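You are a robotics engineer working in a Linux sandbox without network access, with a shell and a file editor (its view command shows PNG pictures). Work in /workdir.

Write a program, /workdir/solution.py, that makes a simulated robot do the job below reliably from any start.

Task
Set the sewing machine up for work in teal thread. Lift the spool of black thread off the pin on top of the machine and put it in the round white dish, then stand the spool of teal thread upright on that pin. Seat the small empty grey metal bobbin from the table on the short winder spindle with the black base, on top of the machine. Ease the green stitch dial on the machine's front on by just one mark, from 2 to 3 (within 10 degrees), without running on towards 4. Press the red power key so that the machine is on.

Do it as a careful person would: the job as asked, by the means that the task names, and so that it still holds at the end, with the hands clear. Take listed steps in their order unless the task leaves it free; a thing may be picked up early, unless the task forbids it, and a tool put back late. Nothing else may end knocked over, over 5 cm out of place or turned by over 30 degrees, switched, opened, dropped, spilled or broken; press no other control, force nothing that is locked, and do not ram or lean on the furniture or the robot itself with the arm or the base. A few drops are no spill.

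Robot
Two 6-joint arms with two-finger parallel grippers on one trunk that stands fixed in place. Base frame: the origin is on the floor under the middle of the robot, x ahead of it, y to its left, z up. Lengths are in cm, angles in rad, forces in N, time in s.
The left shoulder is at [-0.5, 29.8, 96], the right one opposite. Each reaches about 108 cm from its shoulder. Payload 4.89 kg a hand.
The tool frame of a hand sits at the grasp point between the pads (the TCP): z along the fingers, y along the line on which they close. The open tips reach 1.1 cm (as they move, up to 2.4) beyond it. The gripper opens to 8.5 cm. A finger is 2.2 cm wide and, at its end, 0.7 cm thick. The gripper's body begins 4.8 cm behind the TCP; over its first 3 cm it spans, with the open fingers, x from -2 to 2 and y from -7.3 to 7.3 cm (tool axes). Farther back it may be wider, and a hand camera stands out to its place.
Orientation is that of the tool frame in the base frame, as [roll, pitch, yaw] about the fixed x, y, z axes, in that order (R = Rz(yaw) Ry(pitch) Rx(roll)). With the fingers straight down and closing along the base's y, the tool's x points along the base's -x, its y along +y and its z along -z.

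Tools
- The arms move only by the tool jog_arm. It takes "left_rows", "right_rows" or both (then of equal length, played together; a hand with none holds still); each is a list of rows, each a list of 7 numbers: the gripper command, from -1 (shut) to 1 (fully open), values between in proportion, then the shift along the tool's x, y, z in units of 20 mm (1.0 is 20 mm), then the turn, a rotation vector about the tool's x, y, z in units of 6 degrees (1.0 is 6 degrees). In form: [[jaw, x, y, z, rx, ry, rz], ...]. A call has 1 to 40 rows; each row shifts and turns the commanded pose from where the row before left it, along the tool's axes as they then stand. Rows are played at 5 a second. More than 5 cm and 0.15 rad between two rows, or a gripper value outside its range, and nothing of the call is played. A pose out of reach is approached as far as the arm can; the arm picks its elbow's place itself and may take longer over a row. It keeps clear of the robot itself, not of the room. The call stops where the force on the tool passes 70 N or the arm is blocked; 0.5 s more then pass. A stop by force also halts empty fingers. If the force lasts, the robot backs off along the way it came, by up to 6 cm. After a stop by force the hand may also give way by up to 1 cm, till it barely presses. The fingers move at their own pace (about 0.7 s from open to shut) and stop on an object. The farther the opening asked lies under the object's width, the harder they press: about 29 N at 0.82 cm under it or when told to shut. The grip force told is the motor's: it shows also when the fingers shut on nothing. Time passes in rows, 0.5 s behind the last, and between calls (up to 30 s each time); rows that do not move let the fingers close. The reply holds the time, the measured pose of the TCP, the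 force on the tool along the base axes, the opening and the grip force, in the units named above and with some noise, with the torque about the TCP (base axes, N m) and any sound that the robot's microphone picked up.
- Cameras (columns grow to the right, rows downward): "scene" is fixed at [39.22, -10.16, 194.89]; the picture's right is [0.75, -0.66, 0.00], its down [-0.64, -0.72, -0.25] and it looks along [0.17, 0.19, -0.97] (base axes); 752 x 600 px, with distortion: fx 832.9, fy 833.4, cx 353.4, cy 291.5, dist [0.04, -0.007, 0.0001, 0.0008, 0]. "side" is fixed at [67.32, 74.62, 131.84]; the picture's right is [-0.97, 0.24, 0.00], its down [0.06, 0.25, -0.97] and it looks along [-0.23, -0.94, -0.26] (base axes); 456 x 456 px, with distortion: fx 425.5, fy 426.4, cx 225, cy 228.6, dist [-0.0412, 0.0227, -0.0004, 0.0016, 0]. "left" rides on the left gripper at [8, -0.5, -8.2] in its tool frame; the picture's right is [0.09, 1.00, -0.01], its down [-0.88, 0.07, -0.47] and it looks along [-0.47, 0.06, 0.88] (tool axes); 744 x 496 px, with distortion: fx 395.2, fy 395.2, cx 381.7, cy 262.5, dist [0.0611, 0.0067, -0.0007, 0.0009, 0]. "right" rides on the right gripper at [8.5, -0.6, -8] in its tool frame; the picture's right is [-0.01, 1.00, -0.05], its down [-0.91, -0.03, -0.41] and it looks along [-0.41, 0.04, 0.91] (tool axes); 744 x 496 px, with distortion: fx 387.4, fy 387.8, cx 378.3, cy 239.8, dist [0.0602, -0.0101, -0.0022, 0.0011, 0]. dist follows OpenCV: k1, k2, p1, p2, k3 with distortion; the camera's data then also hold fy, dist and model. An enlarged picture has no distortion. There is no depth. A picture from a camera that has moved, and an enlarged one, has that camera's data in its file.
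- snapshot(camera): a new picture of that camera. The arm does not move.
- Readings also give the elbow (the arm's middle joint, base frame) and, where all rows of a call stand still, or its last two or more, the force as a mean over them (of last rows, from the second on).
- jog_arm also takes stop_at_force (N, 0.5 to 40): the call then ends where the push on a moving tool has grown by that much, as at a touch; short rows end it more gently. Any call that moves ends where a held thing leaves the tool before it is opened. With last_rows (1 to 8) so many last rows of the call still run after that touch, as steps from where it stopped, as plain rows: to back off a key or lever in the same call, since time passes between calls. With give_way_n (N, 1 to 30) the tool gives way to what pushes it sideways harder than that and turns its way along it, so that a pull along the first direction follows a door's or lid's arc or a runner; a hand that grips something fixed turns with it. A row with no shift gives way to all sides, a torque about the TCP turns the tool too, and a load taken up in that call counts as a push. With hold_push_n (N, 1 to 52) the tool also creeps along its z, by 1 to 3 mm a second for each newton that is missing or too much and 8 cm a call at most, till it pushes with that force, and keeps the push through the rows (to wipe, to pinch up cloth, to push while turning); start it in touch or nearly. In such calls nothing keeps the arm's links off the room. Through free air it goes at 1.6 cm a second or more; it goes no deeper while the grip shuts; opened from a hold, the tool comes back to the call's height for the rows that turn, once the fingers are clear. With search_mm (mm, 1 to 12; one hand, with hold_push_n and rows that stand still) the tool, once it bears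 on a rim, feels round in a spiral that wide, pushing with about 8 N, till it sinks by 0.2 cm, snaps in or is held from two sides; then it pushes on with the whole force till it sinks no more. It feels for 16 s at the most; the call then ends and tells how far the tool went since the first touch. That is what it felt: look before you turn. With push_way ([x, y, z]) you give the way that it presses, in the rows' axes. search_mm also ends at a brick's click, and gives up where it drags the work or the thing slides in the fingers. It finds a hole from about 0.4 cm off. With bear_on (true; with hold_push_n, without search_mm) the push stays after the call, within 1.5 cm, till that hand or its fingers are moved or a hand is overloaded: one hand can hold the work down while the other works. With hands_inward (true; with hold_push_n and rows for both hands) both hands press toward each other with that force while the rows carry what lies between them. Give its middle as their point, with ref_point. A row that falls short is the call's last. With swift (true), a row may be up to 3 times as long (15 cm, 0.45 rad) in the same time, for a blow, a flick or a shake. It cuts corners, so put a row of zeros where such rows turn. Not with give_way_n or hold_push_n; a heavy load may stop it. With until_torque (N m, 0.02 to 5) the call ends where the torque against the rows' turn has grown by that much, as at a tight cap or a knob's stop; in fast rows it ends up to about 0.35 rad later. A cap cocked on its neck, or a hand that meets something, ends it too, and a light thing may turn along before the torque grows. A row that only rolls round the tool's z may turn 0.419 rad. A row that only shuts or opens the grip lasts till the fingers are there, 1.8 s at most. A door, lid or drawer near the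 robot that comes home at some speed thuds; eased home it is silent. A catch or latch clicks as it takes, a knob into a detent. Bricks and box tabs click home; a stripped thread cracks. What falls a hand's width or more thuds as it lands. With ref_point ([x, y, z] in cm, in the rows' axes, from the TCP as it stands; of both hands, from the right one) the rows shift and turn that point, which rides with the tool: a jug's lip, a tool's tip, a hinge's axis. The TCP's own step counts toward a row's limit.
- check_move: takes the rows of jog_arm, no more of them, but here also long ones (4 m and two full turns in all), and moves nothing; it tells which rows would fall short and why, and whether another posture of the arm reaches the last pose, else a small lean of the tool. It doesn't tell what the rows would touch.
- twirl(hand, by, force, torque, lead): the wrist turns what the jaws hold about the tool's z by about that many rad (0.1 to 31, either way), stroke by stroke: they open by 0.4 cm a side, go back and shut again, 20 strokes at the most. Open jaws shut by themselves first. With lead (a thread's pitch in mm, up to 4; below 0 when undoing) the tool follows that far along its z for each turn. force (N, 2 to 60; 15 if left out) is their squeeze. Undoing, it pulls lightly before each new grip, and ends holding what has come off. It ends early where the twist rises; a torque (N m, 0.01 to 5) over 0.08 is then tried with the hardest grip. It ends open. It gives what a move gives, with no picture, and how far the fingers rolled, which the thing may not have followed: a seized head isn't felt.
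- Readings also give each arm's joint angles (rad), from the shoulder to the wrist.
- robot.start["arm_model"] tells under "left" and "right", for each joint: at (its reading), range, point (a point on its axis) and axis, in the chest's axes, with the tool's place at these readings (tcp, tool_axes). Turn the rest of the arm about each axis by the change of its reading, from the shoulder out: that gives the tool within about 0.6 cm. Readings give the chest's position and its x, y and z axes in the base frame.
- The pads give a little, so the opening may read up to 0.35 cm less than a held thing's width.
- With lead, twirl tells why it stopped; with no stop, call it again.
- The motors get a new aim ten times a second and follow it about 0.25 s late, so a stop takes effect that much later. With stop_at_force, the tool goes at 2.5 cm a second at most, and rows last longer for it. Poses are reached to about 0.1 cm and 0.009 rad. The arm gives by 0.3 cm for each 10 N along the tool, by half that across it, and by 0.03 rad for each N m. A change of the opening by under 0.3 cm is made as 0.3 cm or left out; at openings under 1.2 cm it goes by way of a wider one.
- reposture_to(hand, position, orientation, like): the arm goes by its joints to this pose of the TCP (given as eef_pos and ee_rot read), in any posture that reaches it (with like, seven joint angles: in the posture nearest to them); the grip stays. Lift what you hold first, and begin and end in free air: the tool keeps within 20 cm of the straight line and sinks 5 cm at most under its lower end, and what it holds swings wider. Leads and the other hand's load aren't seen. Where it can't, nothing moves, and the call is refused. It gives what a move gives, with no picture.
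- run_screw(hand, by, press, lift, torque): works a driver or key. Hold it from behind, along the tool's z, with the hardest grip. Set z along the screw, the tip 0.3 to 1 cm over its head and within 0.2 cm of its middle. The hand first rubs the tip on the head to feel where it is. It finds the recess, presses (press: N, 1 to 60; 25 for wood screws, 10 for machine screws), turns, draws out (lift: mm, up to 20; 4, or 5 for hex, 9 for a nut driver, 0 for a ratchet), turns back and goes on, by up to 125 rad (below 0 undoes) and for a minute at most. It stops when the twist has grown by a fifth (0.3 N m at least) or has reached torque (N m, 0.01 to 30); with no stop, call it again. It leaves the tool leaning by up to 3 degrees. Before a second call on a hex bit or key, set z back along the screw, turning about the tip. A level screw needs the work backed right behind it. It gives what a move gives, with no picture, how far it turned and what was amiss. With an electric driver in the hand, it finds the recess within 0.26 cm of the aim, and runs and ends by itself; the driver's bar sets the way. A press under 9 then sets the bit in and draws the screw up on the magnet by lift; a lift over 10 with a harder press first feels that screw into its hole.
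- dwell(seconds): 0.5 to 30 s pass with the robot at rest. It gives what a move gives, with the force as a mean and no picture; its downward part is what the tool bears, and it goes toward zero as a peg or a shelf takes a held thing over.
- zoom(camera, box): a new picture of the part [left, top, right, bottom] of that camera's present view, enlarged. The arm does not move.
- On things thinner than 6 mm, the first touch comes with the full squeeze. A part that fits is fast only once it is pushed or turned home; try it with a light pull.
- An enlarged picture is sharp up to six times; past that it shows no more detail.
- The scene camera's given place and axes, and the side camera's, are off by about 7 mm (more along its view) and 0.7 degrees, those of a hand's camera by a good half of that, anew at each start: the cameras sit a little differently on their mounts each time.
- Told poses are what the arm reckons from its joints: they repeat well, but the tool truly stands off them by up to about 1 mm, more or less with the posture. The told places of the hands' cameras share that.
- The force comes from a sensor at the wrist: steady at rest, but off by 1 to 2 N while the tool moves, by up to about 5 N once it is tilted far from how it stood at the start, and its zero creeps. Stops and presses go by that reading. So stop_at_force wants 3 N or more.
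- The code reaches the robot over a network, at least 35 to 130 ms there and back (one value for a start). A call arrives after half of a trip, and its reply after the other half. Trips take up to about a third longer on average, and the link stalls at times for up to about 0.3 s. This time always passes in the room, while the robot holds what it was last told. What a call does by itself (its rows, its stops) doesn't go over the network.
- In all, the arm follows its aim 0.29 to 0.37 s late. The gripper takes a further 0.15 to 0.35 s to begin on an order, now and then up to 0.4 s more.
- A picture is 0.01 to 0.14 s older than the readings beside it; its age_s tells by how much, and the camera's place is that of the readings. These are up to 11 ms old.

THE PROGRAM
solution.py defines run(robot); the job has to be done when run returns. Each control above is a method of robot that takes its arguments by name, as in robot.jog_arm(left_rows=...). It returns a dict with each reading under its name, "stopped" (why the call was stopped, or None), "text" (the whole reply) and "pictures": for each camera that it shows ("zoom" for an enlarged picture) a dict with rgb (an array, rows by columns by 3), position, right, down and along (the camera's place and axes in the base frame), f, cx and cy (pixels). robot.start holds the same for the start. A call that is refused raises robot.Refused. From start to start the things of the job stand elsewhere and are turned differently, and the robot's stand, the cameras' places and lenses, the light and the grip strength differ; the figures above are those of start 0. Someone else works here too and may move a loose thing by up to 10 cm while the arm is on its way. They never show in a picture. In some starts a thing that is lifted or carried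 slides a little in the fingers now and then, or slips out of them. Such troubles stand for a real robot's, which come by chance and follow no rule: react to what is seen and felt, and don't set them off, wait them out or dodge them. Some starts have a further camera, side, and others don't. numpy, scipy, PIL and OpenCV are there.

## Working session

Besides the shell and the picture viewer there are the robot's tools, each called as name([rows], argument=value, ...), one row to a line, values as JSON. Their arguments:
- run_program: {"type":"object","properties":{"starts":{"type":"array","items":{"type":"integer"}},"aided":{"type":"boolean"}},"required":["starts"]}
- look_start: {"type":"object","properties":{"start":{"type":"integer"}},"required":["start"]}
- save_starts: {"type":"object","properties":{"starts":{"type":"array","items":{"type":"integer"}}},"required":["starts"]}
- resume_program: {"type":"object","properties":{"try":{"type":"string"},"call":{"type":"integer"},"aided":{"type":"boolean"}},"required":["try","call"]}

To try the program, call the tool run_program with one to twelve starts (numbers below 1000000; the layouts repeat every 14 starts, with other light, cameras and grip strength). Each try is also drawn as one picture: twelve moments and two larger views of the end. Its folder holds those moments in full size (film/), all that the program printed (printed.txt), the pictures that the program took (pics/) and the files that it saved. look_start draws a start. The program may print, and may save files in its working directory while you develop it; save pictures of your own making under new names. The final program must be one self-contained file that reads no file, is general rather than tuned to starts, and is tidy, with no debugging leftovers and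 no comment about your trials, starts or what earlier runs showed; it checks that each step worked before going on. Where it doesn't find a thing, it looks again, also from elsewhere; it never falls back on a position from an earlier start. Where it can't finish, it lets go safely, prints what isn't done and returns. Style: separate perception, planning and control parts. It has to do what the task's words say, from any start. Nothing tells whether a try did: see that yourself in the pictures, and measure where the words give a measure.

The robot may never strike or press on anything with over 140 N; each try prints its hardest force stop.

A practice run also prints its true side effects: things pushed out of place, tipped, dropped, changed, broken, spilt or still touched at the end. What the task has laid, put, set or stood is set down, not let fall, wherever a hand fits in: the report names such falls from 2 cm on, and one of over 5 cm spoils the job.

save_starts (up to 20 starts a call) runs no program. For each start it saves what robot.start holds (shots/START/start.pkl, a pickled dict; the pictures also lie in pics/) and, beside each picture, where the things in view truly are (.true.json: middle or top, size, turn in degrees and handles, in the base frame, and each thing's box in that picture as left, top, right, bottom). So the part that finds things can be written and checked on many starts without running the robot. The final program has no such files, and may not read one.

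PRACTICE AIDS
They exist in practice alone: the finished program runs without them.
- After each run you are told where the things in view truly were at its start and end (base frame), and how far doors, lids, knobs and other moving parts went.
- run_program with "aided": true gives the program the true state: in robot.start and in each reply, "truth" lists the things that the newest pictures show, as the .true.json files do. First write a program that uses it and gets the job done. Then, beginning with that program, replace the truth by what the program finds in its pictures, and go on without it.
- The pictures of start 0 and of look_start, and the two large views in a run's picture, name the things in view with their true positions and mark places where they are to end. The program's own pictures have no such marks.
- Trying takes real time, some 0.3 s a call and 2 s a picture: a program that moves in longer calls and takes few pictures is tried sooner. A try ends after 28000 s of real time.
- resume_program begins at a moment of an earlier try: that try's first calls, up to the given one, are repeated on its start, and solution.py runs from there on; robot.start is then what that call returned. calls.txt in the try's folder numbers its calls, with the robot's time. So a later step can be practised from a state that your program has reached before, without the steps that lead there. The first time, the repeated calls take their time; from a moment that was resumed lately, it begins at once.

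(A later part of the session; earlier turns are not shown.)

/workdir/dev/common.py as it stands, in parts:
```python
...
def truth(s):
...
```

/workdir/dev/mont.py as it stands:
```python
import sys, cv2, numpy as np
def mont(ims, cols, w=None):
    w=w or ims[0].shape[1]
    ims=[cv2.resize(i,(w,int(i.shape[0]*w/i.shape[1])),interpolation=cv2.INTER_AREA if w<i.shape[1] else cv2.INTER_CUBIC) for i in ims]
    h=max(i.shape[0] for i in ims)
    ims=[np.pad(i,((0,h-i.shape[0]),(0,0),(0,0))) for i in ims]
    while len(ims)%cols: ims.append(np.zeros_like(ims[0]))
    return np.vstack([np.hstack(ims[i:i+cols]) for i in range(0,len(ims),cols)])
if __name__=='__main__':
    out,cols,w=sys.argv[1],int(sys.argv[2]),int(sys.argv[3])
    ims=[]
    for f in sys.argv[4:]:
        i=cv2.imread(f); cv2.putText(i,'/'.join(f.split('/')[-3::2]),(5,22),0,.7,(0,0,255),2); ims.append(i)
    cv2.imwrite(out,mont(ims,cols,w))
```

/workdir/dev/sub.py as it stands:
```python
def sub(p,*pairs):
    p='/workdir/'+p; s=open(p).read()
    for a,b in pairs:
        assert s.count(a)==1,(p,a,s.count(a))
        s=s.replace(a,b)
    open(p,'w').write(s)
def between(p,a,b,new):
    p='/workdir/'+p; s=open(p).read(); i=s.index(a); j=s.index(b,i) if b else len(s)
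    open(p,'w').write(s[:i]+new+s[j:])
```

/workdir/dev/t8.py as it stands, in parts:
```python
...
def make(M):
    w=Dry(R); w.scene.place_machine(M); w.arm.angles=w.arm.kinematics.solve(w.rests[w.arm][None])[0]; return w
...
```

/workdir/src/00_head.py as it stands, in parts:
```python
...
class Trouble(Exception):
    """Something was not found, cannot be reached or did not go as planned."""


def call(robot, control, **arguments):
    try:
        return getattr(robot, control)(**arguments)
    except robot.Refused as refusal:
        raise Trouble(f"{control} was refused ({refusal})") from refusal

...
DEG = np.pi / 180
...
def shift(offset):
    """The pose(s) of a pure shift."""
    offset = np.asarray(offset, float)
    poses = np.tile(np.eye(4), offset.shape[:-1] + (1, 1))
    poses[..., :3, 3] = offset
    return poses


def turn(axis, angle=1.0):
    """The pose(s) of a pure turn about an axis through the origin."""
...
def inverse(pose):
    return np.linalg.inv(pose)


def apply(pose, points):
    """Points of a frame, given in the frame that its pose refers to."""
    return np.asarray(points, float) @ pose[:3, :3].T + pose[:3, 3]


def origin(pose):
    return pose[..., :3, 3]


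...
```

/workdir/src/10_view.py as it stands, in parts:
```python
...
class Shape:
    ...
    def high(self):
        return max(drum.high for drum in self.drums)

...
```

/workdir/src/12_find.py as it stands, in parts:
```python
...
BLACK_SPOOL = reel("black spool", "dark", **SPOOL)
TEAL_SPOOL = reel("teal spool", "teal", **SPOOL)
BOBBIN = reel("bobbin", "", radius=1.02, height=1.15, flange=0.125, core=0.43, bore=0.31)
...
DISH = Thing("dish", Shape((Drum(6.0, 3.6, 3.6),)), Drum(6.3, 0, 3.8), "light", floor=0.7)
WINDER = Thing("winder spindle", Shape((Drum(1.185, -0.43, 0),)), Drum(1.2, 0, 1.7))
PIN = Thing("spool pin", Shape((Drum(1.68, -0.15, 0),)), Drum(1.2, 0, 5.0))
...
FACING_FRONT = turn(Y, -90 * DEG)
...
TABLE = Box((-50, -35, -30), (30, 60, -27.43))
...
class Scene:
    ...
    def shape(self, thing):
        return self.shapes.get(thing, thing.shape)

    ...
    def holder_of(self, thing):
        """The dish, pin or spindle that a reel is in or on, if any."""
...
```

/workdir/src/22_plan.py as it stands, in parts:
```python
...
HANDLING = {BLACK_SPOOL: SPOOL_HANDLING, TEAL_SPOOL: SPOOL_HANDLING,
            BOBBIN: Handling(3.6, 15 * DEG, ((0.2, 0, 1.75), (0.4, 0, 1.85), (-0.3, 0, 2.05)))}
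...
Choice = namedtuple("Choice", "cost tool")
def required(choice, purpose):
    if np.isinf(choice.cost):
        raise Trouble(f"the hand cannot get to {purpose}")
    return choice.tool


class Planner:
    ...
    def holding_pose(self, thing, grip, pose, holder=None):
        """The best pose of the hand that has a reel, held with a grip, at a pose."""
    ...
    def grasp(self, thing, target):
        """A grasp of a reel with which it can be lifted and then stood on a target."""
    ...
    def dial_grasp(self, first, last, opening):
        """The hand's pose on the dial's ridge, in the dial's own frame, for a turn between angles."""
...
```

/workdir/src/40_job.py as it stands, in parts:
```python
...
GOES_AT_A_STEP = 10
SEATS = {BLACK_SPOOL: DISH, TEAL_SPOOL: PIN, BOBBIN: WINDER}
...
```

```bash
cd /workdir && cat src/30_arm.py src/32_skills.py
```

```text
# =============================================================================
# Control: one arm
# =============================================================================

FAST, STEADY, SLOW, CREEP = 4.0, 1.5, 0.4, 0.1  # cm to a row
TOUCH, LIGHT, FIRM = 5.0, 10.0, 30.0             # N


class Arm:
    """Moves one hand through poses and keeps its latest readings."""

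    ROWS_IN_A_CALL = 40
    ROW_SHIFT, ROW_TURN = 2.0, 6 * DEG  # the units of a row
    FASTEST_TURN = 0.125
    GIVE = 0.017  # cm by which the hand yields to a sideways push of one newton

    def __init__(self, robot, side):
        self.robot, self.side = robot, side
        chest = pose_from_axes(robot.start["chest position"], *robot.start["chest axes"])
        self.kinematics = Kinematics(robot.start["arm_model"][side], chest)
        self.read(robot.start)
        self.opening = min(self.width, FULL_OPENING)

    def read(self, reply):
        roll, pitch, yaw = reply[f"{self.side}_ee_rot"]
        self.pose = shift(reply[f"{self.side}_eef_pos"]) @ turn(Z, yaw) @ turn(Y, pitch) @ turn(X, roll)
        self.angles = np.array(reply[f"{self.side}_joint angles"])[self.kinematics.used]
        self.force = np.array(reply[f"{self.side}_force"], float)
        self.width = reply[f"{self.side}_grip_width"]
        self.clicked = "click" in str(reply.get("heard"))

    def row(self, step):
        motion = (*origin(step) / self.ROW_SHIFT, *turn_vector(step) / self.ROW_TURN)
        return [float(value) for value in (2 * self.opening / FULL_OPENING - 1, *motion)]

    def follow(self, poses, **options):
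        """Go through the poses, one to a row. False if the arm was stopped on the way."""
        rows = [self.row(inverse(first) @ second) for first, second in zip([self.pose, *poses], poses)]
        for first in range(0, len(rows), self.ROWS_IN_A_CALL):
            options[f"{self.side}_rows"] = rows[first:first + self.ROWS_IN_A_CALL]
            reply = call(self.robot, "jog_arm", **options)
            self.read(reply)
            if reply["stopped"]:
                return False
        return True

    def steps(self, start, goal, pace, turn_pace=FASTEST_TURN):
        distance, angle = gap(start, goal)
        count = int(max(distance / pace, angle / turn_pace)) + 1
        return [between(start, goal, (i + 1) / count) for i in range(count)]

    def move(self, *goals, turn_pace=FASTEST_TURN):
        """Go straight from pose to pose, and come to rest at the last."""
        legs = [self.steps(*leg, STEADY, turn_pace) for leg in zip((self.pose, *goals), goals)]
        if not self.follow([*itertools.chain(*legs), goals[-1]]):
            raise Trouble("a move was stopped")

    def nudge(self, offset):
        self.move(shift(offset) @ self.pose)

    def feel(self, goal, pace=SLOW, force=TOUCH):
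        """Go straight toward a pose, but stop at a touch. True if there was one."""
        return not self.follow(self.steps(self.pose, goal, pace), stop_at_force=force)

    def sweep(self, postures, goal):
        """Go by the joints from posture to posture, and come to rest at the goal."""
        poses = []
        for first, second in zip(postures, postures[1:]):
            probes = self.kinematics.forward(np.linspace(first, second, 21))
            distance, angle = 20 * np.max([gap(*pair) for pair in zip(probes, probes[1:])], 0)
            count = int(max(distance / FAST, angle / self.FASTEST_TURN)) + 1
            poses.extend(self.kinematics.forward(np.linspace(first, second, count + 1)[1:]))
        if not self.follow(poses + [goal] * 2) or apart(self.pose, goal) > 2:
            raise Trouble("the arm was held up on its way")

    def swing(self, goal):
        """Go by the joints straight to a pose, through free air."""
        angles = self.kinematics.solve(goal[None])[0]
        if np.isnan(angles[0]):
            raise Trouble("a pose lies out of reach")
        self.sweep([self.angles, angles], goal)

    def set_opening(self, opening):
        if opening != self.opening:
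            self.opening = opening
            self.follow([self.pose] * 2)


# =============================================================================
# Control: looking round, and handling things
# =============================================================================

class Lookout:
    """Takes the working hand to where it has to go, and looks for things with its camera."""

    TOP_MIDDLE = (1, 4, 2)  # between the winder and the spool pin, in the machine's frame
    # Azimuth, dip and distance of the looks at the machine's top that calibrate the camera.
    CALIBRATION_LOOKS = ((95, 40, 20), (45, 35, 18), (0, 50, 20), (-50, 55, 21), (-105, 62, 22))
    # Places round the machine, in its frame, that the hand looks over for a missing thing.
    SEARCH_PLACES = ((-20, -8), (-20, 22), (0, -14), (15, 2), (15, 26), (0, 42))

    def __init__(self, robot):
        self.scene = Scene()
        self.arm, self.idle_arm = Arm(robot, "right"), Arm(robot, "left")
        self.cameras = Cameras(robot, self.arm, self.scene)
        self.rest, self.idle_rest = (rest_pose(arm.side, arm.pose[2, 3]) for arm in (self.arm, self.idle_arm))
        self.planner = Planner(self.arm.kinematics, self.cameras.mount, self.scene, self.rest, self.idle_rest)
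        self.overview = []
        self.load, self.grip = None, None  # the reel in the hand, and its pose in the tool's frame

    def travel(self, goal):
        load = []
        if self.load:
            radius, *ends = self.load.bulk
            load = [(*apply(self.grip, end * Z), radius) for end in ends]
        self.arm.sweep(self.planner.route(self.arm.angles, goal, self.arm.width, load), goal)

    def draw_aside(self):
        if self.scene.machine is None:
            self.arm.swing(self.rest)
        else:
            self.travel(self.rest)

    def look_at(self, point, azimuth, dip, distance):
        """Aim the camera at a point; the azimuth counts from the machine's front to its back."""
        way = self.scene.machine[:3, :3] @ heading(azimuth, dip)
        choice = self.planner.view_pose(point, way, distance, self.arm.width)
        self.travel(required(choice, "a place to look from"))

    def look_down_at(self, point, distance):
        """Aim the camera steeply at a point, from the side that the machine does not hide."""
        x, y, _ = apply(inverse(self.scene.machine), point)
        self.look_at(point, np.arctan2(np.clip(y + 15, 0, 25) - y, -x), 62 * DEG, distance)

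    def take_overview(self):
        self.draw_aside()
        self.overview = [self.cameras.other("scene"), self.cameras.wide()]

    def survey(self):
        """Draw both hands aside, find the machine and calibrate the hand's camera on it."""
        scene = self.scene
        self.idle_arm.swing(self.idle_rest)
        self.take_overview()
        views = self.overview + [self.cameras.other(self.idle_arm.side)]
        for swing in np.array((0, -35, 35)) * DEG:
            with suppress(Trouble):
                scene.place_machine(find_machine(views))
            if scene.machine is None:
                self.arm.swing(raised(self.rest, 5) @ turn(self.rest[2, :3], swing))
            else:
                self.look_at(apply(scene.machine, self.TOP_MIDDLE), 45 * DEG + swing, 55 * DEG, 30)
            views.append(self.cameras.wide())
            with suppress(Trouble):
                scene.place_machine(find_machine(views))
                return self.calibrate()
        raise Trouble("the sewing machine was not found")

    def sight_machine_top(self, reach):
        """Fits of the winder and of the spool on the pin."""
        scene = self.scene
        fits = (self.cameras.measure(WINDER, [scene.poses[WINDER]], reach),
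                self.cameras.measure(BLACK_SPOOL, [scene.seat(BLACK_SPOOL, PIN)], reach))
        if min(fit.quality for fit in fits) < GOOD_FIT:
            raise Trouble("the machine's top does not show")
        return fits

    def calibrate(self):
        """Look at the machine's top from all round, and correct the camera till the looks agree."""
        scene, sightings = self.scene, [self.sight_machine_top(reach=2.5)]
        scene.place_machine(machine_through(*(origin(fit.pose) for fit in sightings[0])))
        for azimuth, dip, distance in self.CALIBRATION_LOOKS:
            with suppress(Trouble):
                self.look_at(apply(scene.machine, self.TOP_MIDDLE), azimuth * DEG, dip * DEG, distance)
                sightings.append(self.sight_machine_top(reach=2.2 if len(sightings) < 3 else 1.2))
            change = camera_correction(list(zip(*sightings)))
            self.cameras.correction = self.cameras.correction @ change
            sightings = [[corrected(fit, change) for fit in fits] for fits in sightings]
            places, sizes, misses = zip(*map(triangulate, zip(*sightings)))
            scene.place_machine(machine_through(*places))
        if len(sightings) < 4 or np.median(np.abs(misses)) > 0.08:
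            self.cameras.correction = np.eye(4)
            raise Trouble("the hand's camera could not be calibrated")
        scene.poses[BLACK_SPOOL] = shift(places[1])
        for thing, size in zip((WINDER, BLACK_SPOOL), sizes):
            scene.shapes[thing] = thing.shape.scaled(size)
        for view in self.overview:
            view.screens = scene.screens()

    def spot(self, thing, middle, reach):
        """Look for a loose thing round a point, from where the hand is."""
        view = self.cameras.close_up(middle, reach + thing.shape.radius)
        for lying in (False, True) if thing in REELS else (False,):
            for fit in find_resting(view, thing, self.scene, middle, reach, lying)[:3]:
                if thing in REELS:
                    if fit.quality < POOR_FIT or self.scene.is_taken(fit.pose, thing):
                        continue
                    fit = self.cameras.measure(thing, [fit.pose], 1.0, lean=0.2 if lying else 1e-5)
                if fit.quality > GOOD_FIT:
                    return fit
        raise Trouble(f"the {thing.name} does not show")

    def guesses(self, thing):
        """Places where a thing may be: where it was last seen, then what wider views suggest."""
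        def suggested(views, middle, reach):
            for lying, view in itertools.product((False, True) if thing in REELS else (False,), views):
                for fit in find_resting(view, thing, scene, middle, reach, lying)[:2]:
                    if fit.quality > FAIR_FIT and not (thing in REELS and scene.is_taken(fit.pose, thing)):
                        yield origin(fit.pose)

        scene = self.scene
        if thing in scene.poses or thing in scene.hints:
            yield origin(scene.poses[thing]) if thing in scene.poses else scene.hints[thing]
            self.take_overview()
        yield from suggested(self.overview, apply(scene.machine, (-6, 10, 0)), 40)
        for place in self.SEARCH_PLACES:
            middle = apply(scene.machine, (*place, TABLE.high[2]))
            with suppress(Trouble):
                self.look_down_at(middle, 38)
                yield from suggested([self.cameras.wide()], middle, 20)

    def find(self, thing):
        """Find a loose thing, and end with the camera aimed at it."""
        for place in self.guesses(thing):
            with suppress(Trouble):
                for _ in range(2):
                    self.look_down_at(place, 22 + thing.shape.radius)
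                    fit = self.spot(thing, place, 13)
                    if np.linalg.norm(origin(fit.pose) - place) < 5:
                        self.scene.poses[thing] = fit.pose
                        return fit
                    place = origin(fit.pose)
        raise Trouble(f"the {thing.name} was not found")

    def is_still_there(self, thing):
        if thing not in self.scene.poses:
            return False
        pose = self.scene.poses[thing]
        self.look_down_at(origin(pose), 22)
        return self.cameras.measure(thing, [pose], 1.0).quality > FAIR_FIT

    def sight(self, part):
        """Measure anew where the dish stands, or where a part lies on its face of the machine."""
        pose = self.scene.poses[part]
        if part is DISH:
            try:
                self.scene.poses[DISH] = self.spot(DISH, origin(pose), 2).pose
            except Trouble:
                self.find(DISH)
            return
        fit = self.cameras.measure(part, [pose], 0.8)
        if fit.quality < FAIR_FIT:
            raise Trouble(f"the {part.name} does not show")
        eye, normal = origin(fit.camera), pose[:3, 2]
        ray = origin(fit.pose) - eye
        place = eye + ray * ((origin(pose) - eye) @ normal) / (ray @ normal)
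        self.scene.poses[part] = shift(place - origin(pose)) @ pose


class Worker(Lookout):
    """The hand's skills. Each looks just before it acts, and feels its way in."""

    # Where a reel is aimed, against the middle of a pin, after it has caught so many times.
    AIMS = np.vstack([np.zeros((2, 3)), ring(0.2 * X, 6)[[0, 2, 4, 1, 3, 5]]])

    def __init__(self, robot):
        super().__init__(robot)
        self.picked_at = None
        self.catches = {PIN: 0, WINDER: 0}

    @contextmanager
    def leaving_by(self, pose):
        """However the close work in it ends, the hand then goes straight to a clear pose."""
        try:
            yield
        finally:
            try:
                self.arm.move(pose)
            except Trouble:
                self.arm.feel(pose, force=LIGHT)

    def lookout_over(self, tool, pose, radius):
        """The pose over a grasp or a seat from which the camera has what is there in view."""
        return self.cameras.backed_off(raised(tool, HOVER), origin(pose), radius + 0.5)

    def pick(self, thing, first_fit, target):
        """Lift a reel that has just been found, with a grasp that suits its target."""
        arm, scene, fits = self.arm, self.scene, [first_fit]
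        tool = required(self.planner.grasp(thing, target), f"the {thing.name}")
        grip = inverse(tool) @ scene.poses[thing]
        arm.opening = HANDLING[thing].opening
        self.travel(self.lookout_over(tool, scene.poses[thing], thing.shape.extent))
        self.confirm(thing, fits)
        tool = scene.poses[thing] @ inverse(grip)
        with self.leaving_by(raised(tool, HOVER)):
            arm.move(raised(tool, HOVER), raised(tool, 4))
            if arm.feel(raised(tool, 0.6)):
                scene.snags.append(arm.pose)
                raise Trouble(f"the fingers met something by the {thing.name}")
            if arm.feel(tool, 2 * CREEP):
                arm.nudge(0.15 * Z)
            scene.shapes[thing] = scene.shape(thing).scaled(self.confirm(thing, fits))
            arm.set_opening(0)
            self.load, self.grip = thing, grip if grip[2, 2] < 0 else grip @ turn(X, np.pi)
            self.picked_at = tool
            del scene.poses[thing]
            self.check_load()
        self.check_load()

    def confirm(self, thing, fits):
        """Add a fit from here to those of a thing that must not have moved; gives its size."""
        pose = self.scene.poses[thing]
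        fits.append(self.cameras.measure(thing, [pose], 0.6))
        place, size, misses = triangulate(fits)
        if fits[-1].quality < FAIR_FIT or abs(misses).max() > 0.2:
            raise Trouble(f"the {thing.name} is no longer where it was")
        self.scene.poses[thing] = shift(place - origin(pose)) @ pose
        return size

    def check_load(self):
        """Make sure that the fingers are as far apart as the load is wide, or else open them."""
        thing = self.load
        if thing and abs(self.arm.width + 0.2 - 2 * self.scene.shape(thing).radius) > 0.5:
            self.release()
            self.scene.lose(thing, origin(self.scene.poses[thing]))
            raise Trouble(f"the {thing.name} is not in the fingers")

    def release(self):
        self.scene.poses[self.load] = self.arm.pose @ self.grip
        self.arm.set_opening(HANDLING[self.load].opening)
        self.load = None

    def sight_load(self):
        """Measure how the reel sits in the fingers; it may have slid or swung."""
        self.check_load()
        pinch = shift(apply(self.grip, self.load.shape.high * Z))
        swings = pinch @ turn(Y, np.array(sorted(span(36, 6), key=abs)) * DEG) @ inverse(pinch)
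        for reach in (1.0, 2.0):
            fit = self.cameras.measure(self.load, self.arm.pose @ swings @ self.grip, reach, lean=0.2)
            if fit.quality > GOOD_FIT:
                break
        if fit.quality < FAIR_FIT:
            raise Trouble(f"the {self.load.name} does not show in the fingers")
        self.grip = inverse(self.arm.pose) @ fit.pose

    def bring_over(self, holder):
        """Carry the load over a holder, and give the hand's pose in which it will sit there."""
        scene = self.scene
        for _ in range(4):
            choice = self.planner.holding_pose(self.load, self.grip, scene.seat(self.load, holder), holder)
            planned = required(choice, f"the {holder.name}")
            lookout = self.lookout_over(planned, scene.poses[holder], min(holder.shape.radius, 3))
            self.travel(lookout)
            self.sight(holder)
            self.sight_load()
            seated = aligned(planned, self.grip, scene.seat(self.load, holder))
            distance, angle = np.maximum(gap(planned, seated), gap(lookout, self.arm.pose))
            if distance < 1 and angle < 6 * DEG:
                return seated
        raise Trouble(f"the {self.load.name} could not be lined up with the {holder.name}")

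    def place(self, holder):
        """Stand the load in the dish or on a pin, let go, and look how it sits."""
        thing, seated = self.load, self.bring_over(holder)
        with self.leaving_by(raised(seated, HOVER)):
            if holder is DISH:
                self.set_down(seated)
            else:
                self.thread_onto(holder, seated)
            self.release()
        self.arm.move(self.lookout_over(seated, self.scene.poses[thing], thing.shape.extent))
        fit = self.cameras.measure(thing, [self.scene.poses[thing]], 1.0, lean=0.2)
        if fit.quality < FAIR_FIT:
            raise Trouble(f"the {thing.name} does not show where it was put")
        self.scene.poses[thing] = fit.pose
        if holder is DISH:
            self.sight(DISH)

    def set_down(self, seated):
        """Lower the load till it stands."""
        self.arm.move(raised(seated, HOVER), raised(seated, 4))
        if self.arm.feel(raised(seated, 0.6)):
            self.scene.snags.append(self.arm.pose)
            raise Trouble(f"the {self.load.name} met something on its way down")
        self.arm.feel(raised(seated, -1.2), CREEP)
        self.check_load()

    def thread_onto(self, part, seated):
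        """Lower the load over a pin or spindle, yielding to its sideways push, and press it home."""
        def height():
            return origin(arm.pose - seated)[2]

        arm, length = self.arm, part.bulk.high
        aim = shift(self.AIMS[self.catches[part] % len(self.AIMS)]) @ seated
        arm.move(raised(aim, HOVER), raised(aim, length + 0.5))
        arm.move(raised(aim, length + 0.15))
        free = arm.force
        for _ in range(30):
            push, depth = arm.force - free, length - height()
            if depth > 1.0:
                break
            if push[2] > (FIRM if depth > 0.4 else LIGHT):
                self.catches[part] += 1
                raise Trouble(f"the {self.load.name} caught on the {part.name}")
            aside = push * (1, 1, 0)
            arm.nudge(arm.GIVE * np.clip(np.linalg.norm(aside) - 0.7, 0, 5) * unit(aside) - CREEP * Z)
        arm.feel(raised(arm.pose, 0.5 - height()), SLOW, LIGHT)
        for force in (LIGHT, FIRM):
            if height() > 0.15:
                arm.feel(raised(arm.pose, -1.5 - height()), CREEP, force)
        self.check_load()

    def read_dial(self):
        """Look at the dial from the front, and tell where it points."""
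        self.look_at(apply(self.scene.poses[DIAL], Z), 0, 5 * DEG, 19)
        self.sight(DIAL)
        dial = self.scene.poses[DIAL]
        return pointer_angle(self.cameras.close_up(origin(dial), 3.5), dial)

    def turn_dial(self, first, last):
        """Pinch the dial's ridge and ease it from one angle to another."""
        def pose_at(angle, distance):
            return self.scene.poses[DIAL] @ turn(Z, -angle) @ raised(grasp, distance)

        arm = self.arm
        arm.opening = opening = 2.2
        grasp = required(self.planner.dial_grasp(first, last, opening), "the dial")
        self.travel(pose_at(first, 5))
        try:
            arm.move(pose_at(first, 1.5))
            arm.feel(pose_at(first, -0.2), 1.5 * CREEP)
            distance = origin(inverse(self.scene.poses[DIAL]) @ arm.pose - grasp)[2] + 0.2
            if distance > 0.6:
                raise Trouble("the fingers did not pass the dial's ridge")
            arm.move(pose_at(first, distance))
            arm.set_opening(0)
            if abs(arm.width - DIAL_RIDGE) > 0.4:
                raise Trouble("the fingers missed the dial's ridge")
            arm.move(pose_at(last, distance), turn_pace=3 * DEG)
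        finally:
            arm.set_opening(opening)
            arm.move(shift(5 * self.scene.poses[DIAL][:3, 2]) @ arm.pose)

    def read_lamp(self):
        """Look at the machine's front, and tell how much the bed glows by the needle."""
        self.look_at(apply(self.scene.machine, (-8, 7, -17)), 15 * DEG, 30 * DEG, 28)
        return lamp_glow(self.cameras.wide(), self.scene.machine)

    def press_key(self, force):
        """Push the power key with the shut fingertips, up to a force. True if it clicked."""
        arm = self.arm
        arm.opening = 0
        self.sight(POWER_KEY)
        touching = required(self.planner.key_press(), "the power key")
        outward = self.scene.poses[POWER_KEY][:3, 2]
        self.travel(shift(4 * outward) @ touching)
        with self.leaving_by(arm.pose):
            arm.move(shift(0.7 * outward) @ touching)
            arm.feel(shift(-(0.7 + 0.04 * force) * outward) @ touching, CREEP, force)
            return arm.clicked

    def withdraw(self):
        """Put back what the hand may still hold, and take the hand aside."""
        if self.load:
            with suppress(Trouble):
                self.travel(raised(self.picked_at, HOVER))
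            with suppress(Trouble), self.leaving_by(self.arm.pose):
                self.arm.feel(raised(self.arm.pose, -50))
                self.release()
        with suppress(Trouble):
            self.draw_aside()
```

```bash
cd /workdir && cat src/40_job.py dev/inject.py dev/build.sh dev/t8.py dev/t9.py dev/tail.py
```

```text
# =============================================================================
# The job
# =============================================================================

GOES_AT_A_STEP = 10
SEATS = {BLACK_SPOOL: DISH, TEAL_SPOOL: PIN, BOBBIN: WINDER}


def look_round(worker):
    """Find the machine, and the small things on the table so that the hand keeps clear of them."""
    worker.survey()
    for thing in (TEAL_SPOOL, BOBBIN):
        with suppress(Trouble):
            worker.find(thing)


def stand_reel(worker, thing):
    holder = SEATS[thing]
    if not worker.load:
        if holder is DISH:
            worker.find(DISH)
        fit = worker.find(thing)
        if worker.scene.is_seated(thing, holder):
            return
        worker.pick(thing, fit, holder)
    worker.place(holder)
    if not worker.scene.is_seated(thing, holder):
        raise Trouble(f"the {thing.name} does not sit right")


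def set_dial(worker, mark):
    tolerance = 4 * DEG
    angle = worker.read_dial()
    if abs(angle - DIAL_MARKS[mark]) > tolerance:
        worker.turn_dial(angle, DIAL_MARKS[mark])
        if abs(worker.read_dial() - DIAL_MARKS[mark]) > tolerance:
            raise Trouble(f"the dial does not point at {mark}")


def switch_on(worker):
    """Press the key, each time more firmly, till the machine's lamp lights."""
    clear_change = 1.06
    glow = worker.read_lamp()
    for force in (8, 16, 28, 42):
        clicked = worker.press_key(force)
        before, glow = glow, worker.read_lamp()
        if glow > (before / clear_change if clicked else before * clear_change):
            return
    raise Trouble("the machine did not come on")


def look_over(worker):
    """Make sure that every reel has stayed where it was put."""
    for thing in [worker.load] if worker.load else SEATS:
        if not worker.is_still_there(thing):
            stand_reel(worker, thing)


def persist(worker, step):
    """Repeat a step, from whatever state the last go left, till its own check passes."""
    for remaining in reversed(range(GOES_AT_A_STEP)):
        try:
            return step()
        except Trouble as trouble:
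            with suppress(Trouble):
                worker.check_load()
            if not remaining:
                raise
            print(f"Trying again: {trouble}.")


def run(robot):
    worker = Worker(robot)
    steps = {"find the machine": partial(look_round, worker),
             "put the black spool in the dish": partial(stand_reel, worker, BLACK_SPOOL),
             "stand the teal spool on the pin": partial(stand_reel, worker, TEAL_SPOOL),
             "seat the bobbin on the winder": partial(stand_reel, worker, BOBBIN),
             "turn the stitch dial to 3": partial(set_dial, worker, 3),
             "switch the machine on": partial(switch_on, worker),
             "look the work over": partial(look_over, worker)}
    try:
        for name in list(steps):
            persist(worker, steps[name])
            del steps[name]
        print("The machine is set up and on.")
    except Trouble as trouble:
        print(f"Giving up: {trouble}. Not done: {'; '.join(steps)}.")
    worker.withdraw()


# ---- development only: faults on purpose ----
_PLAN=__PLAN__
_W=[None]; _S={}
_winit=Worker.__init__
def _wi(self,robot):
    _winit(self,robot); _W[0]=self
    seed=int(abs(robot.start['right_eef_pos'][0]*100+robot.start['pictures']['right']['f']*977))
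    rng=np.random.default_rng(seed); _S['rng']=rng
    _S['todo']={t:_PLAN[t.name][rng.integers(len(_PLAN[t.name]))] for t in REELS if t.name in _PLAN}
    print('INJECT',{t.name:v for t,v in _S['todo'].items()})
Worker.__init__=_wi
_f2=Arm.follow
def _f3(self,poses,**o):
    w=_W[0]; todo=_S['todo'].get(w.load) if w and w.load else None
    if todo and todo[0]=='drop':
        path=np.cumsum([apart(a,b) for a,b in zip([self.pose,*poses],poses)])+_S.get(('path',w.load),0)
        if path[-1]>todo[1]:
            k=int(np.argmax(path>todo[1])); del _S['todo'][w.load]
            _f2(self,poses[:k+1]); self.opening=self.width+0.9; _f2(self,[self.pose]*2); self.opening=0; _f2(self,[self.pose]*2)
            _log('DROPPED',origin(self.pose)); return False
        _S['path',w.load]=path[-1]
    return _f2(self,poses,**o)
Arm.follow=_f3
_bo=Worker.bring_over
def _b(self,holder):
    seated=_bo(self,holder); todo=_S['todo'].get(self.load)
    if todo and todo[0]=='bias':
        a=_S.setdefault(('a',self.load),_S['rng'].uniform(0,6.28)); return shift(todo[1]*heading(a,0))@seated
    return seated
Worker.bring_over=_b
_pk=Worker.pick
def _p(self,thing,*a):
    _pk(self,thing,*a); todo=_S['todo'].get(thing)
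    if todo and todo[0]=='tip':
        del _S['todo'][thing]; arm=self.arm; M=self.scene.machine
        if thing is BLACK_SPOOL: spot=apply(M,(-17,19,TABLE.high[2]))
        else: spot=origin(self.picked_at@self.grip)+thing.shape.low*Z
        best=None
        for tilt in (todo[1],):
            tools=shift(spot+(thing.shape.extent+0.25)*Z)@turn(Z,span(180,10)*DEG)@turn(Y,tilt*DEG)@inverse(self.grip)
            c=self.planner.costs(tools,HANDLING[thing].opening)+self.planner.costs(raised(tools,8),5)+_S['rng'].uniform(0,6,len(tools))
            best=tools[c.argmin()]; _log('tip cost',c.min())
        self.travel(raised(best,8)); arm.feel(best); arm.set_opening(HANDLING[thing].opening+1); arm.move(raised(best,8)); arm.set_opening(0); self.check_load()
Worker.pick=_p
#!/bin/bash
cd /workdir
if [ "$1" = final ]; then cat src/*.py > solution.py
elif [ -n "$1" ]; then (cat src/*.py dev/tail.py; sed "s/__PLAN__/$1/" dev/inject.py) > solution.py
else cat src/*.py dev/tail.py > solution.py; fi
python -c "import solution" && wc -l solution.py; rm -rf __pycache__
from common import *
class R: start=pickle.load(open('/workdir/shots/0/start.pkl','rb'))
class Dry(Worker):
    def travel(self,goal):
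        load=[]
        if self.load:
            radius,*ends=self.load.bulk; load=[(*apply(self.grip,e*Z),radius) for e in ends]
        n=self.planner.route(self.arm.angles,goal,self.arm.width,load); self.arm.angles=n[-1]; self.arm.pose=goal
def make(M):
    w=Dry(R); w.scene.place_machine(M); w.arm.angles=w.arm.kinematics.solve(w.rests[w.arm][None])[0]; return w
if __name__=='__main__':
  Ms={'a':[(70,0,107.3,0),(56,-8,108.5,-10)],'b':[(80,12,106.5,10),(58,12,106.5,8)]}[sys.argv[1]]
  for m in Ms:
    M=shift(m[:3])@turn(Z,m[3]*DEG); w=make(M); rest=w.arm.angles; print(m); w.arm.width=5
    ys=np.arange(30,-27,-4)
    for x in [19,15,12,10.5,7,3,-1,-5,-8,-10.5,-12,-15,-19,-24,-29,-33,-37]:
        line='%5g '%x
        for thing,target in((TEAL_SPOOL,PIN),(BOBBIN,WINDER)):
            for y in ys:
                p=np.array((x,y,TABLE.high[2]-thing.shape.low))
                if distance_to(MACHINE_BODY[0],p)<thing.shape.radius: line+='#'; continue
                w.scene.poses[thing]=shift(apply(M,p)); w.arm.angles=rest; c='.'
                try: w.look_down_at(apply(M,p),22+thing.shape.radius)
                except Trouble: c='v'
                g=w.planner.grasp(thing,target)
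                if np.isinf(g.cost): c='X' if c=='v' else 'G'
                else:
                    try: w.travel(raised(g.tool,HOVER))
                    except Trouble: c='r'
                line+=c; del w.scene.poses[thing]
            line+='   '
        print(line,flush=True)
from t8 import *
t=truth(12); w=make(t['machine']); sc=w.scene; pl=w.planner
sc.poses[DISH]=shift(t['dish'])
for thing,target in ((TEAL_SPOOL,PIN),(BLACK_SPOOL,DISH),(BOBBIN,WINDER)):
    h=HANDLING[thing]; fl=thing.shape.drums[-1]; print(thing.name)
    for pinch in h.pinches:
        for tilt in range(25,95,10):
            grip=shift(pinch)@turn(Y,tilt*DEG-np.pi)@shift(-(fl.low+fl.high)/2*Z)
            c=pl.holding_pose(thing,grip,sc.seat(thing,target),target).cost
            line=''
            for az in range(-180,180,15):
                pose=shift((54.6,-15.5,sc.machine[2,3]+TABLE.high[2]+thing.shape.radius))@turn(Z,az*DEG)@FACING_FRONT
                tools=pose@turn(Z,span(180,10)*DEG)@inverse(grip); tool=tools[[np.argmin(tools[:,2,2])]]
                a=pl.kinematics.solve(tool)
                if np.isnan(a[0,0]): line+='k'; continue
                f,b=pl.clearances(a,h.opening)
                line+='f' if f<.08 else 'b' if b<.8 else '.'
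            print(pinch,tilt,'%5.1f'%c,line)


# ---- development only ----
import time as _time, traceback as _tb, pickle as _pickle, sys as _sys
_LOG=[]; _IMS=[]; _N=[0]
def _log(*a):
    _LOG.append(f"[{_N[0]}] "+' '.join(np.array2string(x,precision=2,suppress_small=True) if isinstance(x,np.ndarray) else (f'{x:.2f}' if isinstance(x,(float,np.floating)) else str(x)) for x in a))
def _draw(view,shape,pose,text):
    try:
        im=np.ascontiguousarray(view.rgb[:,:,::-1]).astype(np.uint8)
        pts,_=view.trace(shape,pose); pts=apply(pose,pts)
        for u in view.project(pts[view.shows(pts)]): cv2.circle(im,tuple(int(np.clip(x*16,-1e6,1e6)) for x in u),22,(0,0,255),-1,cv2.LINE_AA,4)
        im=cv2.resize(im,(372,248),interpolation=cv2.INTER_AREA)
        cv2.putText(im,text,(3,14),0,.45,(255,255,255),3); cv2.putText(im,text,(3,14),0,.45,(160,0,0),1); _IMS.append(im)
    except Exception as e: _log('draw failed',e)
_locate=locate
def locate(view,shape,poses,reach,*a,**k):
    fit=_locate(view,shape,poses,reach,*a,**k); who=_sys._getframe(2).f_code.co_name
    _log('  locate',who,'r%.3f'%shape.radius,'q',fit.quality,origin(fit.pose),'d',origin(fit.pose-poses[0]),'lean',np.degrees(np.arccos(np.clip(fit.pose[:3,2]@poses[0][:3,2],-1,1))))
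    _draw(view,shape,fit.pose,f'{_N[0]} {who} q{fit.quality:.2f}'); return fit
_find_resting=find_resting
def find_resting(view,thing,machine,middle,reach,*a,**k):
    t=_time.process_time(); fits=_find_resting(view,thing,machine,middle,reach,*a,**k)
    _log('  resting',thing.name,reach,a,k,[(np.round(origin(f.pose),1).tolist(),round(float(f.quality),2)) for f in fits[:3]],'cpu',_time.process_time()-t)
    if fits: _draw(view,thing.shape,fits[0].pose,f'{_N[0]} rest {thing.name} q{fits[0].quality:.2f}')
    return fits
_cc=camera_correction
def camera_correction(series):
    C=_cc(series); _log('  correction',origin(C),turn_vector(C)/DEG)
    for s in series:
        p,z,m=triangulate([corrected(f,C) for f in s]); _log('   ',len(s),p,'size%.3f'%z,'miss max %.3f rms %.3f'%(abs(m).max(),m.std()))
    return C
def _wrap_fn(name):
    f=globals()[name]
    def g(*a,**k):
        t=_time.process_time(); r=f(*a,**k)
        _log('  '+name,*( (origin(r),turn_vector(r)[2]/DEG) if np.shape(r)==(4,4) else (r/DEG if name=='pointer_angle' else r,)),'cpu',_time.process_time()-t); return r
    globals()[name]=g
for _n in ('find_machine','pointer_angle','lamp_glow'): _wrap_fn(_n)
_tinit=Trouble.__init__
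def _ti(self,*a): _log('TROUBLE',*a); _tinit(self,*a)
Trouble.__init__=_ti
_follow=Arm.follow
def _f(self,poses,**o):
    k=dict(o); ok=_follow(self,poses,**o); z=self.pose[:3,2]
    _log(*[n for n in (_sys._getframe(i+1).f_code.co_name for i in (4,3,2,1)) if n[0] not in '_<'][-2:],len(poses),k or '','' if ok else 'STOP',origin(self.pose),'err',origin(self.pose-poses[-1]),'az%d tilt%d'%(np.degrees(np.arctan2(-self.pose[0,1],self.pose[1,1])),np.degrees(np.arccos(np.clip(-z[2],-1,1)))),'F',self.force,'w',self.width)
    return ok
Arm.follow=_f
class _Robot:
    def __init__(s,r): s._r=r; s.start=r.start; s.Refused=r.Refused; s.t=0
    def __getattr__(s,n):
        f=getattr(s._r,n)
        def g(**k):
            _N[0]+=1; r=f(**k); s.t=r.get('time_s',s.t)
            e={a:b for a,b in r.items() if not a.startswith(('left_','right_','chest','truth','pictures','text','time_s','right joints','left joints','taken','stopped in')) and b is not None and 'times;' not in a}
            if e: _log('     *',n,{a:str(b)[:90] for a,b in e.items()})
            return r
        return g
_run=run
def run(robot):
    r=_Robot(robot); t=_time.process_time()
    try: _run(r)
    except Exception: _log(_tb.format_exc()); print('CRASH',_tb.format_exc()[-400:])
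    print('calls',_N[0],'time',r.t,'cpu',round(_time.process_time()-t))
    open('log.txt','w').write('\n'.join(_LOG)+'\n')
    for j in range(0,len(_IMS),25):
        ims=_IMS[j:j+25]; ims+=[np.zeros_like(ims[0])]*(-len(ims)%5)
        cv2.imwrite(f'fits{j//25}.jpg',np.vstack([np.hstack(ims[i:i+5]) for i in range(0,len(ims),5)]))
```

```bash
cd /workdir/dev && sed -i 's/w.rests\[w.arm\]/w.rest/' t8.py && cat common.py sub.py && OMP_NUM_THREADS=1 timeout 500 python t9.py
```

```text
import sys, json, glob, pickle, os, time
sys.path.insert(0,'/workdir/dev')
from mont import mont
for _f in sorted(glob.glob('/workdir/src/*.py')): exec(compile(open(_f).read(),_f,'exec'))
np.set_printoptions(precision=3,suppress=True,linewidth=220)
def load(path):
    p=json.load(open(path.replace('.png','.json'))); p={k:(np.array(v) if isinstance(v,list) else v) for k,v in p.items()}; p['rgb']=cv2.imread(path)[:,:,::-1].copy(); return p
def draw(view,items,up=1,crop=None,text=None):
    im=cv2.resize(view.rgb[:,:,::-1].astype(np.uint8),None,fx=up,fy=up,interpolation=cv2.INTER_CUBIC)
    for shape,pose in items:
        pts,_=view.trace(shape,pose); shown=view.shows(apply(pose,pts))
        for u in (view.project(apply(pose,pts[shown]))+.5)*up-.5: cv2.circle(im,tuple(int(round(x*16)) for x in u),16,(0,0,255),-1,cv2.LINE_AA,4)
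    if crop is not None:
        c=(view.project(origin(items[0][1]))+.5)*up; r=int(crop*view.scale(origin(items[0][1]))*up)
        im=cv2.resize(cv2.getRectSubPix(im,(2*r,2*r),tuple(map(float,np.clip(c,0,np.array(im.shape[1::-1])-1)))),(400,400),interpolation=cv2.INTER_AREA)
    if text: cv2.putText(im,text,(4,20),0,.65,(255,255,255),4); cv2.putText(im,text,(4,20),0,.65,(200,0,0),2)
    return im
def grid_rect(view,T,a,b,ra,rb,res=30,gamma=1,g=2,o=(0,0,0)):
    A,B=np.meshgrid(np.arange(ra[0],ra[1],1/res),np.arange(rb[0],rb[1],1/res))
    im=sample(view.rgb,view.project(apply(T,np.array(o)+A[...,None]*a+B[...,None]*b)))[:,:,::-1]; im=np.ascontiguousarray(((im/255.)**gamma*255).astype(np.uint8))
    ov=im.copy()
    for t in np.arange(np.ceil(ra[0]/g)*g,ra[1],g):
        x=int(round((t-ra[0])*res)); cv2.line(ov,(x,0),(x,9999),(0,120,255),1); [cv2.putText(i,'%g'%round(t,2),(x+2,12),0,.45,(0,0,255),1) for i in(im,ov)]
    for t in np.arange(np.ceil(rb[0]/g)*g,rb[1],g):
        y=int(round((t-rb[0])*res)); cv2.line(ov,(0,y),(9999,y),(0,120,255),1); [cv2.putText(i,'%g'%round(t,2),(2,y-2),0,.45,(0,0,255),1) for i in(im,ov)]
    return cv2.addWeighted(im,.6,ov,.4,0)
def truth(s):
    th={}
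    for f in glob.glob(f'/workdir/shots/{s%14}/pics/*.true.json'):
        for t in json.load(open(f))['things']:
            n=t['name']
            if n=='spool of thread': n='teal' if t['centre'][2]<95 else 'black'
            if n=='sorting dish' and 'top' not in t: continue
            th[n]=t
    w=np.array(th['bobbin winder spindle']['top']); a=th['stitch length dial']['axis']; yaw=np.arctan2(a[1],a[0])*.7+.3*np.radians(th['spool pin']['yaw']+90)
    return dict(machine=shift(w)@turn(Z,yaw),teal=np.array(th['teal']['centre']),bobbin=np.array(th['empty bobbin']['centre']),dish=np.array(th['sorting dish']['top'])-.7*Z,dish_r=th['sorting dish']['size'][0])
def sub(p,*pairs):
    p='/workdir/'+p; s=open(p).read()
    for a,b in pairs:
        assert s.count(a)==1,(p,a,s.count(a))
        s=s.replace(a,b)
    open(p,'w').write(s)
def between(p,a,b,new):
    p='/workdir/'+p; s=open(p).read(); i=s.index(a); j=s.index(b,i) if b else len(s)
    open(p,'w').write(s[:i]+new+s[j:])
teal spool
(-0.2, 0, 1.0) 25   0.0 bbbbbffbbfffbkbb........
(-0.2, 0, 1.0) 35   0.0 bbbbbffbbbfbbk..........
(-0.2, 0, 1.0) 45   0.0 bbbbbfbbbbfbbk..........
(-0.2, 0, 1.0) 55   0.6 bbbbbbbb.bbbbk..........
(-0.2, 0, 1.0) 65   2.3 bbbbbbb..bbbbk..........
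(-0.2, 0, 1.0) 75   3.8 bbbbbb....bbbk..........
(-0.2, 0, 1.0) 85   8.7 ...bb......bbk..........
(-0.2, 0, 1.6) 25   0.0 bbbbbfffbfffbkbb........
(-0.2, 0, 1.6) 35   0.0 bbbbbffbbfffbk..........
(-0.2, 0, 1.6) 45   0.0 bbbbbffbbfffbk..........
(-0.2, 0, 1.6) 55   0.3 bbbbbfbb.bfbbk..........
(-0.2, 0, 1.6) 65   1.8 bbbbbbb...bbbk..........
(-0.2, 0, 1.6) 75   3.1 bbbbb........k..........
(-0.2, 0, 1.6) 85   6.9 .............k..........
black spool
(-0.2, 0, 1.0) 25   0.0 bbbbbffbbfffbkbb........
(-0.2, 0, 1.0) 35   0.0 bbbbbffbbbfbbk..........
(-0.2, 0, 1.0) 45   0.0 bbbbbfbbbbfbbk..........
(-0.2, 0, 1.0) 55   3.5 bbbbbbbb.bbbbk..........
(-0.2, 0, 1.0) 65   inf bbbbbbb..bbbbk..........
(-0.2, 0, 1.0) 75   inf bbbbbb....bbbk..........
(-0.2, 0, 1.0) 85   inf ...bb......bbk..........
(-0.2, 0, 1.6) 25   0.0 bbbbbfffbfffbkbb........
(-0.2, 0, 1.6) 35   0.0 bbbbbffbbfffbk..........
(-0.2, 0, 1.6) 45   0.0 bbbbbffbbfffbk..........
(-0.2, 0, 1.6) 55   2.6 bbbbbfbb.bfbbk..........
(-0.2, 0, 1.6) 65   inf bbbbbbb...bbbk..........
(-0.2, 0, 1.6) 75   inf bbbbb........k..........
(-0.2, 0, 1.6) 85   inf .............k..........
bobbin
(0.2, 0, 1.75) 25   0.0 fffffffffffffkffffffffff
(0.2, 0, 1.75) 35   0.1 fffffffffffffkffffffffff
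(0.2, 0, 1.75) 45   0.5 fffffffffffffkffffffffff
(0.2, 0, 1.75) 55   1.2 fffffffffffffkffffffffff
(0.2, 0, 1.75) 65   2.5 fffffffffffffkffffffffff
(0.2, 0, 1.75) 75   4.5 .bbb.........k..........
(0.2, 0, 1.75) 85   inf .............k..........
(0.4, 0, 1.85) 25   0.0 fffffffffffffkffffffffff
(0.4, 0, 1.85) 35   0.0 fffffffffffffkffffffffff
(0.4, 0, 1.85) 45   0.3 fffffffffffffkffffffffff
(0.4, 0, 1.85) 55   0.9 fffffffffffffkffffffffff
(0.4, 0, 1.85) 65   2.0 fffffffffffffkffffffffff
(0.4, 0, 1.85) 75   3.8 .bbb.........k..........
(0.4, 0, 1.85) 85   7.4 .............k..........
(-0.3, 0, 2.05) 25   0.0 bbbbbbbbbbbbbkbb........
(-0.3, 0, 2.05) 35   0.1 bbbbbbbbbbbbbk..........
(-0.3, 0, 2.05) 45   0.6 bbbbbbb..bbbbk..........
(-0.3, 0, 2.05) 55   1.6 bbbbbb....bbbk..........
(-0.3, 0, 2.05) 65   3.3 bbbbbb.......k..........
(-0.3, 0, 2.05) 75   5.7 .bbb.........k..........
(-0.3, 0, 2.05) 85   inf .............kb.........
```

```bash
cd /workdir/dev && cp -r ../src /tmp/src_v2 && cat > /tmp/e1.py <<'EOF'
from sub import *
between('src/22_plan.py','    def grasp(self, thing, target):','    def dial_grasp(','''    def grasp(self, thing, target):
        """A grasp of a reel, upright or lying, with which it can be lifted and stood on a target."""
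        handling, flange = HANDLING[thing], self.scene.shape(thing).drums[-1]
        pose, seat = self.scene.poses[thing], self.scene.seat(thing, target)
        ends = [end for end in (pose, pose @ turn(X, np.pi)) if end[2, 2] > -0.5]
        holder, best = self.scene.holder_of(thing), Choice(np.inf, None)
        grips = [(4 * rank + 30 * (tilt - handling.tilt) ** 2, tilt, pinch)
                 for tilt in np.arange(0, 90, 5) * DEG for rank, pinch in enumerate(handling.pinches)]
        for cost, tilt, pinch in sorted(grips):
            if cost >= best.cost:
                break
            grip = shift(pinch) @ turn(Y, tilt - np.pi) @ shift(-(flange.low + flange.high) / 2 * Z)
            cost += self.holding_pose(thing, grip, seat, target).cost
            for end in ends:
                take = self.holding_pose(thing, grip, end, holder)
                if cost + take.cost < best.cost:
                    best = Choice(cost + take.cost, take.tool)
        return best

''')
EOF
python /tmp/e1.py 2>&1 || (cp /tmp/e1.py e1.py && python e1.py; rm e1.py); cat > t10.py <<'EOF'
from t8 import *
t=truth(12); w=make(t['machine']); sc=w.scene; pl=w.planner; M=sc.machine
sc.poses[DISH]=shift(t['dish']); print(apply(inverse(M),t['dish']))
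rest=w.arm.angles
for thing,target in ((TEAL_SPOOL,PIN),(BLACK_SPOOL,DISH),(BOBBIN,WINDER)):
    for xy in [(-18,-12),(-13,2),(-20,8)]:
        line=''; t0=time.process_time()
        for az in range(0,180,20):
            sc.poses[thing]=shift(apply(M,(*xy,TABLE.high[2]+thing.shape.radius)))@turn(Z,az*DEG)@FACING_FRONT
            g=pl.grasp(thing,target)
            if np.isinf(g.cost): line+='  --'; continue
            grip=inverse(g.tool)@sc.poses[thing]
            line+='%4d'%round(np.degrees(np.arccos(abs(grip[2,2]))))
        del sc.poses[thing]
        print(thing.name,xy,line,'%.1f s each'%((time.process_time()-t0)/9))
EOF
OMP_NUM_THREADS=1 timeout 500 python t10.py
```

```text
Traceback (most recent call last):
  File "/tmp/e1.py", line 1, in <module>
    from sub import *
ModuleNotFoundError: No module named 'sub'
[-20.497  -0.543 -27.4  ]
teal spool (-18, -12)   75  80  40  40  40  40  35  35  35 0.4 s each
teal spool (-13, 2)   --  --  --  --  --  --  --  --  -- 0.8 s each
teal spool (-20, 8)   --  75  75  70  45  40  45  40  -- 0.6 s each
black spool (-18, -12)   55  --  40  40  40  40  35  35  35 0.4 s each
black spool (-13, 2)   --  --  --  --  --  --  --  --  -- 0.8 s each
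black spool (-20, 8)   --  --  --  55  45  40  45  40  -- 0.6 s each
bobbin (-18, -12)   70  75  35  35  35  30  30  30  30 0.9 s each
bobbin (-13, 2)   --  --  --  --  --  --  --  --  -- 1.3 s each
bobbin (-20, 8)   --  --  70  70  40  35  45  30  -- 1.1 s each
```

```bash
cd /workdir/dev && sed -i 's/\[(-18,-12),(-13,2),(-20,8)\]/[(-13,20),(-18,22),(-12,-12),(-12,10),(-25,14),(0,-14)]/' t10.py && OMP_NUM_THREADS=1 timeout 500 python t10.py; python - <<'EOF'
from common import *
for s in range(14):
    t=truth(s); M=inverse(t['machine']); print(s, origin(t['machine']), *[apply(M,t[k])[:2].round(0) for k in ('dish','teal','bobbin')])
EOF
```

```text
[-20.497  -0.543 -27.4  ]
teal spool (-13, 20)   40  45  --  45  --  --  45  40  40 0.6 s each
teal spool (-18, 22)   40  40  80  40  45  50  50  45  40 0.5 s each
teal spool (-12, -12)   60  70  40  40  40  40  35  35  30 0.4 s each
teal spool (-12, 10)   65  65  55  50  --  --  45  40  45 0.7 s each
teal spool (-25, 14)   40  40  65  55  45  40  45  45  40 0.4 s each
teal spool (0, -14)   50  40  40  40  40  40  35  45  50 0.4 s each
black spool (-13, 20)   40  45  --  45  --  --  45  40  40 0.5 s each
black spool (-18, 22)   40  40  --  40  45  45  45  45  40 0.4 s each
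black spool (-12, -12)   55  --  40  40  40  40  35  35  30 0.4 s each
black spool (-12, 10)   55  60  55  50  --  --  45  40  45 0.7 s each
black spool (-25, 14)   40  40  55  50  45  40  45  45  40 0.4 s each
black spool (0, -14)   50  40  40  40  40  40  35  45  50 0.4 s each
bobbin (-13, 20)   40  40  --  40  --  --  40  35  35 0.9 s each
bobbin (-18, 22)   35  40  80  40  40  45  45  35  35 0.8 s each
bobbin (-12, -12)   35  85  35  35  35  30  30  30  30 0.8 s each
bobbin (-12, 10)   50  45  --  --  --  --  40  35  35 1.0 s each
bobbin (-25, 14)   35  35  70  35  35  35  45  40  35 0.8 s each
bobbin (0, -14)   50  40  35  35  35  30  30  40  50 0.8 s each
0 [ 68.2  -4.7 107.2] [-22.   4.] [-18. -15.] [-15.  13.]
1 [ 68.5   0.7 108.3] [-17.  -0.] [-30.  -6.] [-31.  14.]
2 [ 74.   -0.4 107.1] [-26.  -1.] [-14. -17.] [-32.  13.]
3 [ 70.5  -2.7 107.1] [-24.   0.] [-15. -17.] [-19.  14.]
4 [ 68.3  -2.9 106.7] [-19.  -1.] [12. -1.] [-29.  14.]
5 [ 72.9   1.4 107.1] [-27.  -0.] [ -5. -18.] [-29.  14.]
6 [ 68.7   2.2 107.3] [-25.   3.] [-12.  -3.] [-30.  -9.]
7 [ 58.7  -4.2 107.5] [-23.   3.] [-13.  -1.] [-31.  10.]
8 [ 68.6  10.8 108. ] [-28.  -1.] [-19. -14.] [-18.   9.]
9 [ 75.3  -0.7 108.4] [-19.   2.] [-12. -13.] [-29.  14.]
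10 [ 70.2   3.2 107.3] [-27.   9.] [-23.  -3.] [-16.  13.]
11 [ 74.3   1.  106.6] [-28.   9.] [ -6. -12.] [-18.  13.]
12 [ 69.9  -4.  107.5] [-20.  -1.] [-19. -12.] [-31.  -1.]
13 [ 69.3  -0.2 107. ] [-22.  -2.] [-13. -15.] [-30.  12.]
```

```bash
cd /workdir/dev && cat > e1.py <<'EOF'
from sub import *
sub('src/00_head.py',('''did not go as planned."""
''','''did not go as planned."""
    weight = 1


class DeadEnd(Trouble):
    """A trouble that another go is less likely to mend."""
    weight = 4
'''))
sub('src/22_plan.py',('raise Trouble(f"the hand cannot get to {purpose}")','raise DeadEnd(f"the hand cannot get to {purpose}")'))
sub('src/32_skills.py',('raise Trouble(f"the {thing.name} was not found")','raise DeadEnd(f"the {thing.name} was not found")'),
 ('raise Trouble("the sewing machine was not found")','raise DeadEnd("the sewing machine was not found")'))
sub('src/40_job.py',('GOES_AT_A_STEP = 10\n','PATIENCE = 12  # the weight of the troubles at which a step is given up\n'),
 ('for thing in [worker.load] if worker.load else SEATS:','for thing in sorted(SEATS, key=lambda thing: thing is not worker.load):'),
 ('''    for remaining in reversed(range(GOES_AT_A_STEP)):
''','''    patience = PATIENCE
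    while True:
'''),
 ('''            if not remaining:
''','''            patience -= trouble.weight
            if patience <= 0:
'''))
EOF
python e1.py; rm e1.py; ./build.sh "{'black spool':[('tip',65)],'teal spool':[('tip',65)],'bobbin':[('bias',0.3)]}"
```

```text
1727 solution.py
```

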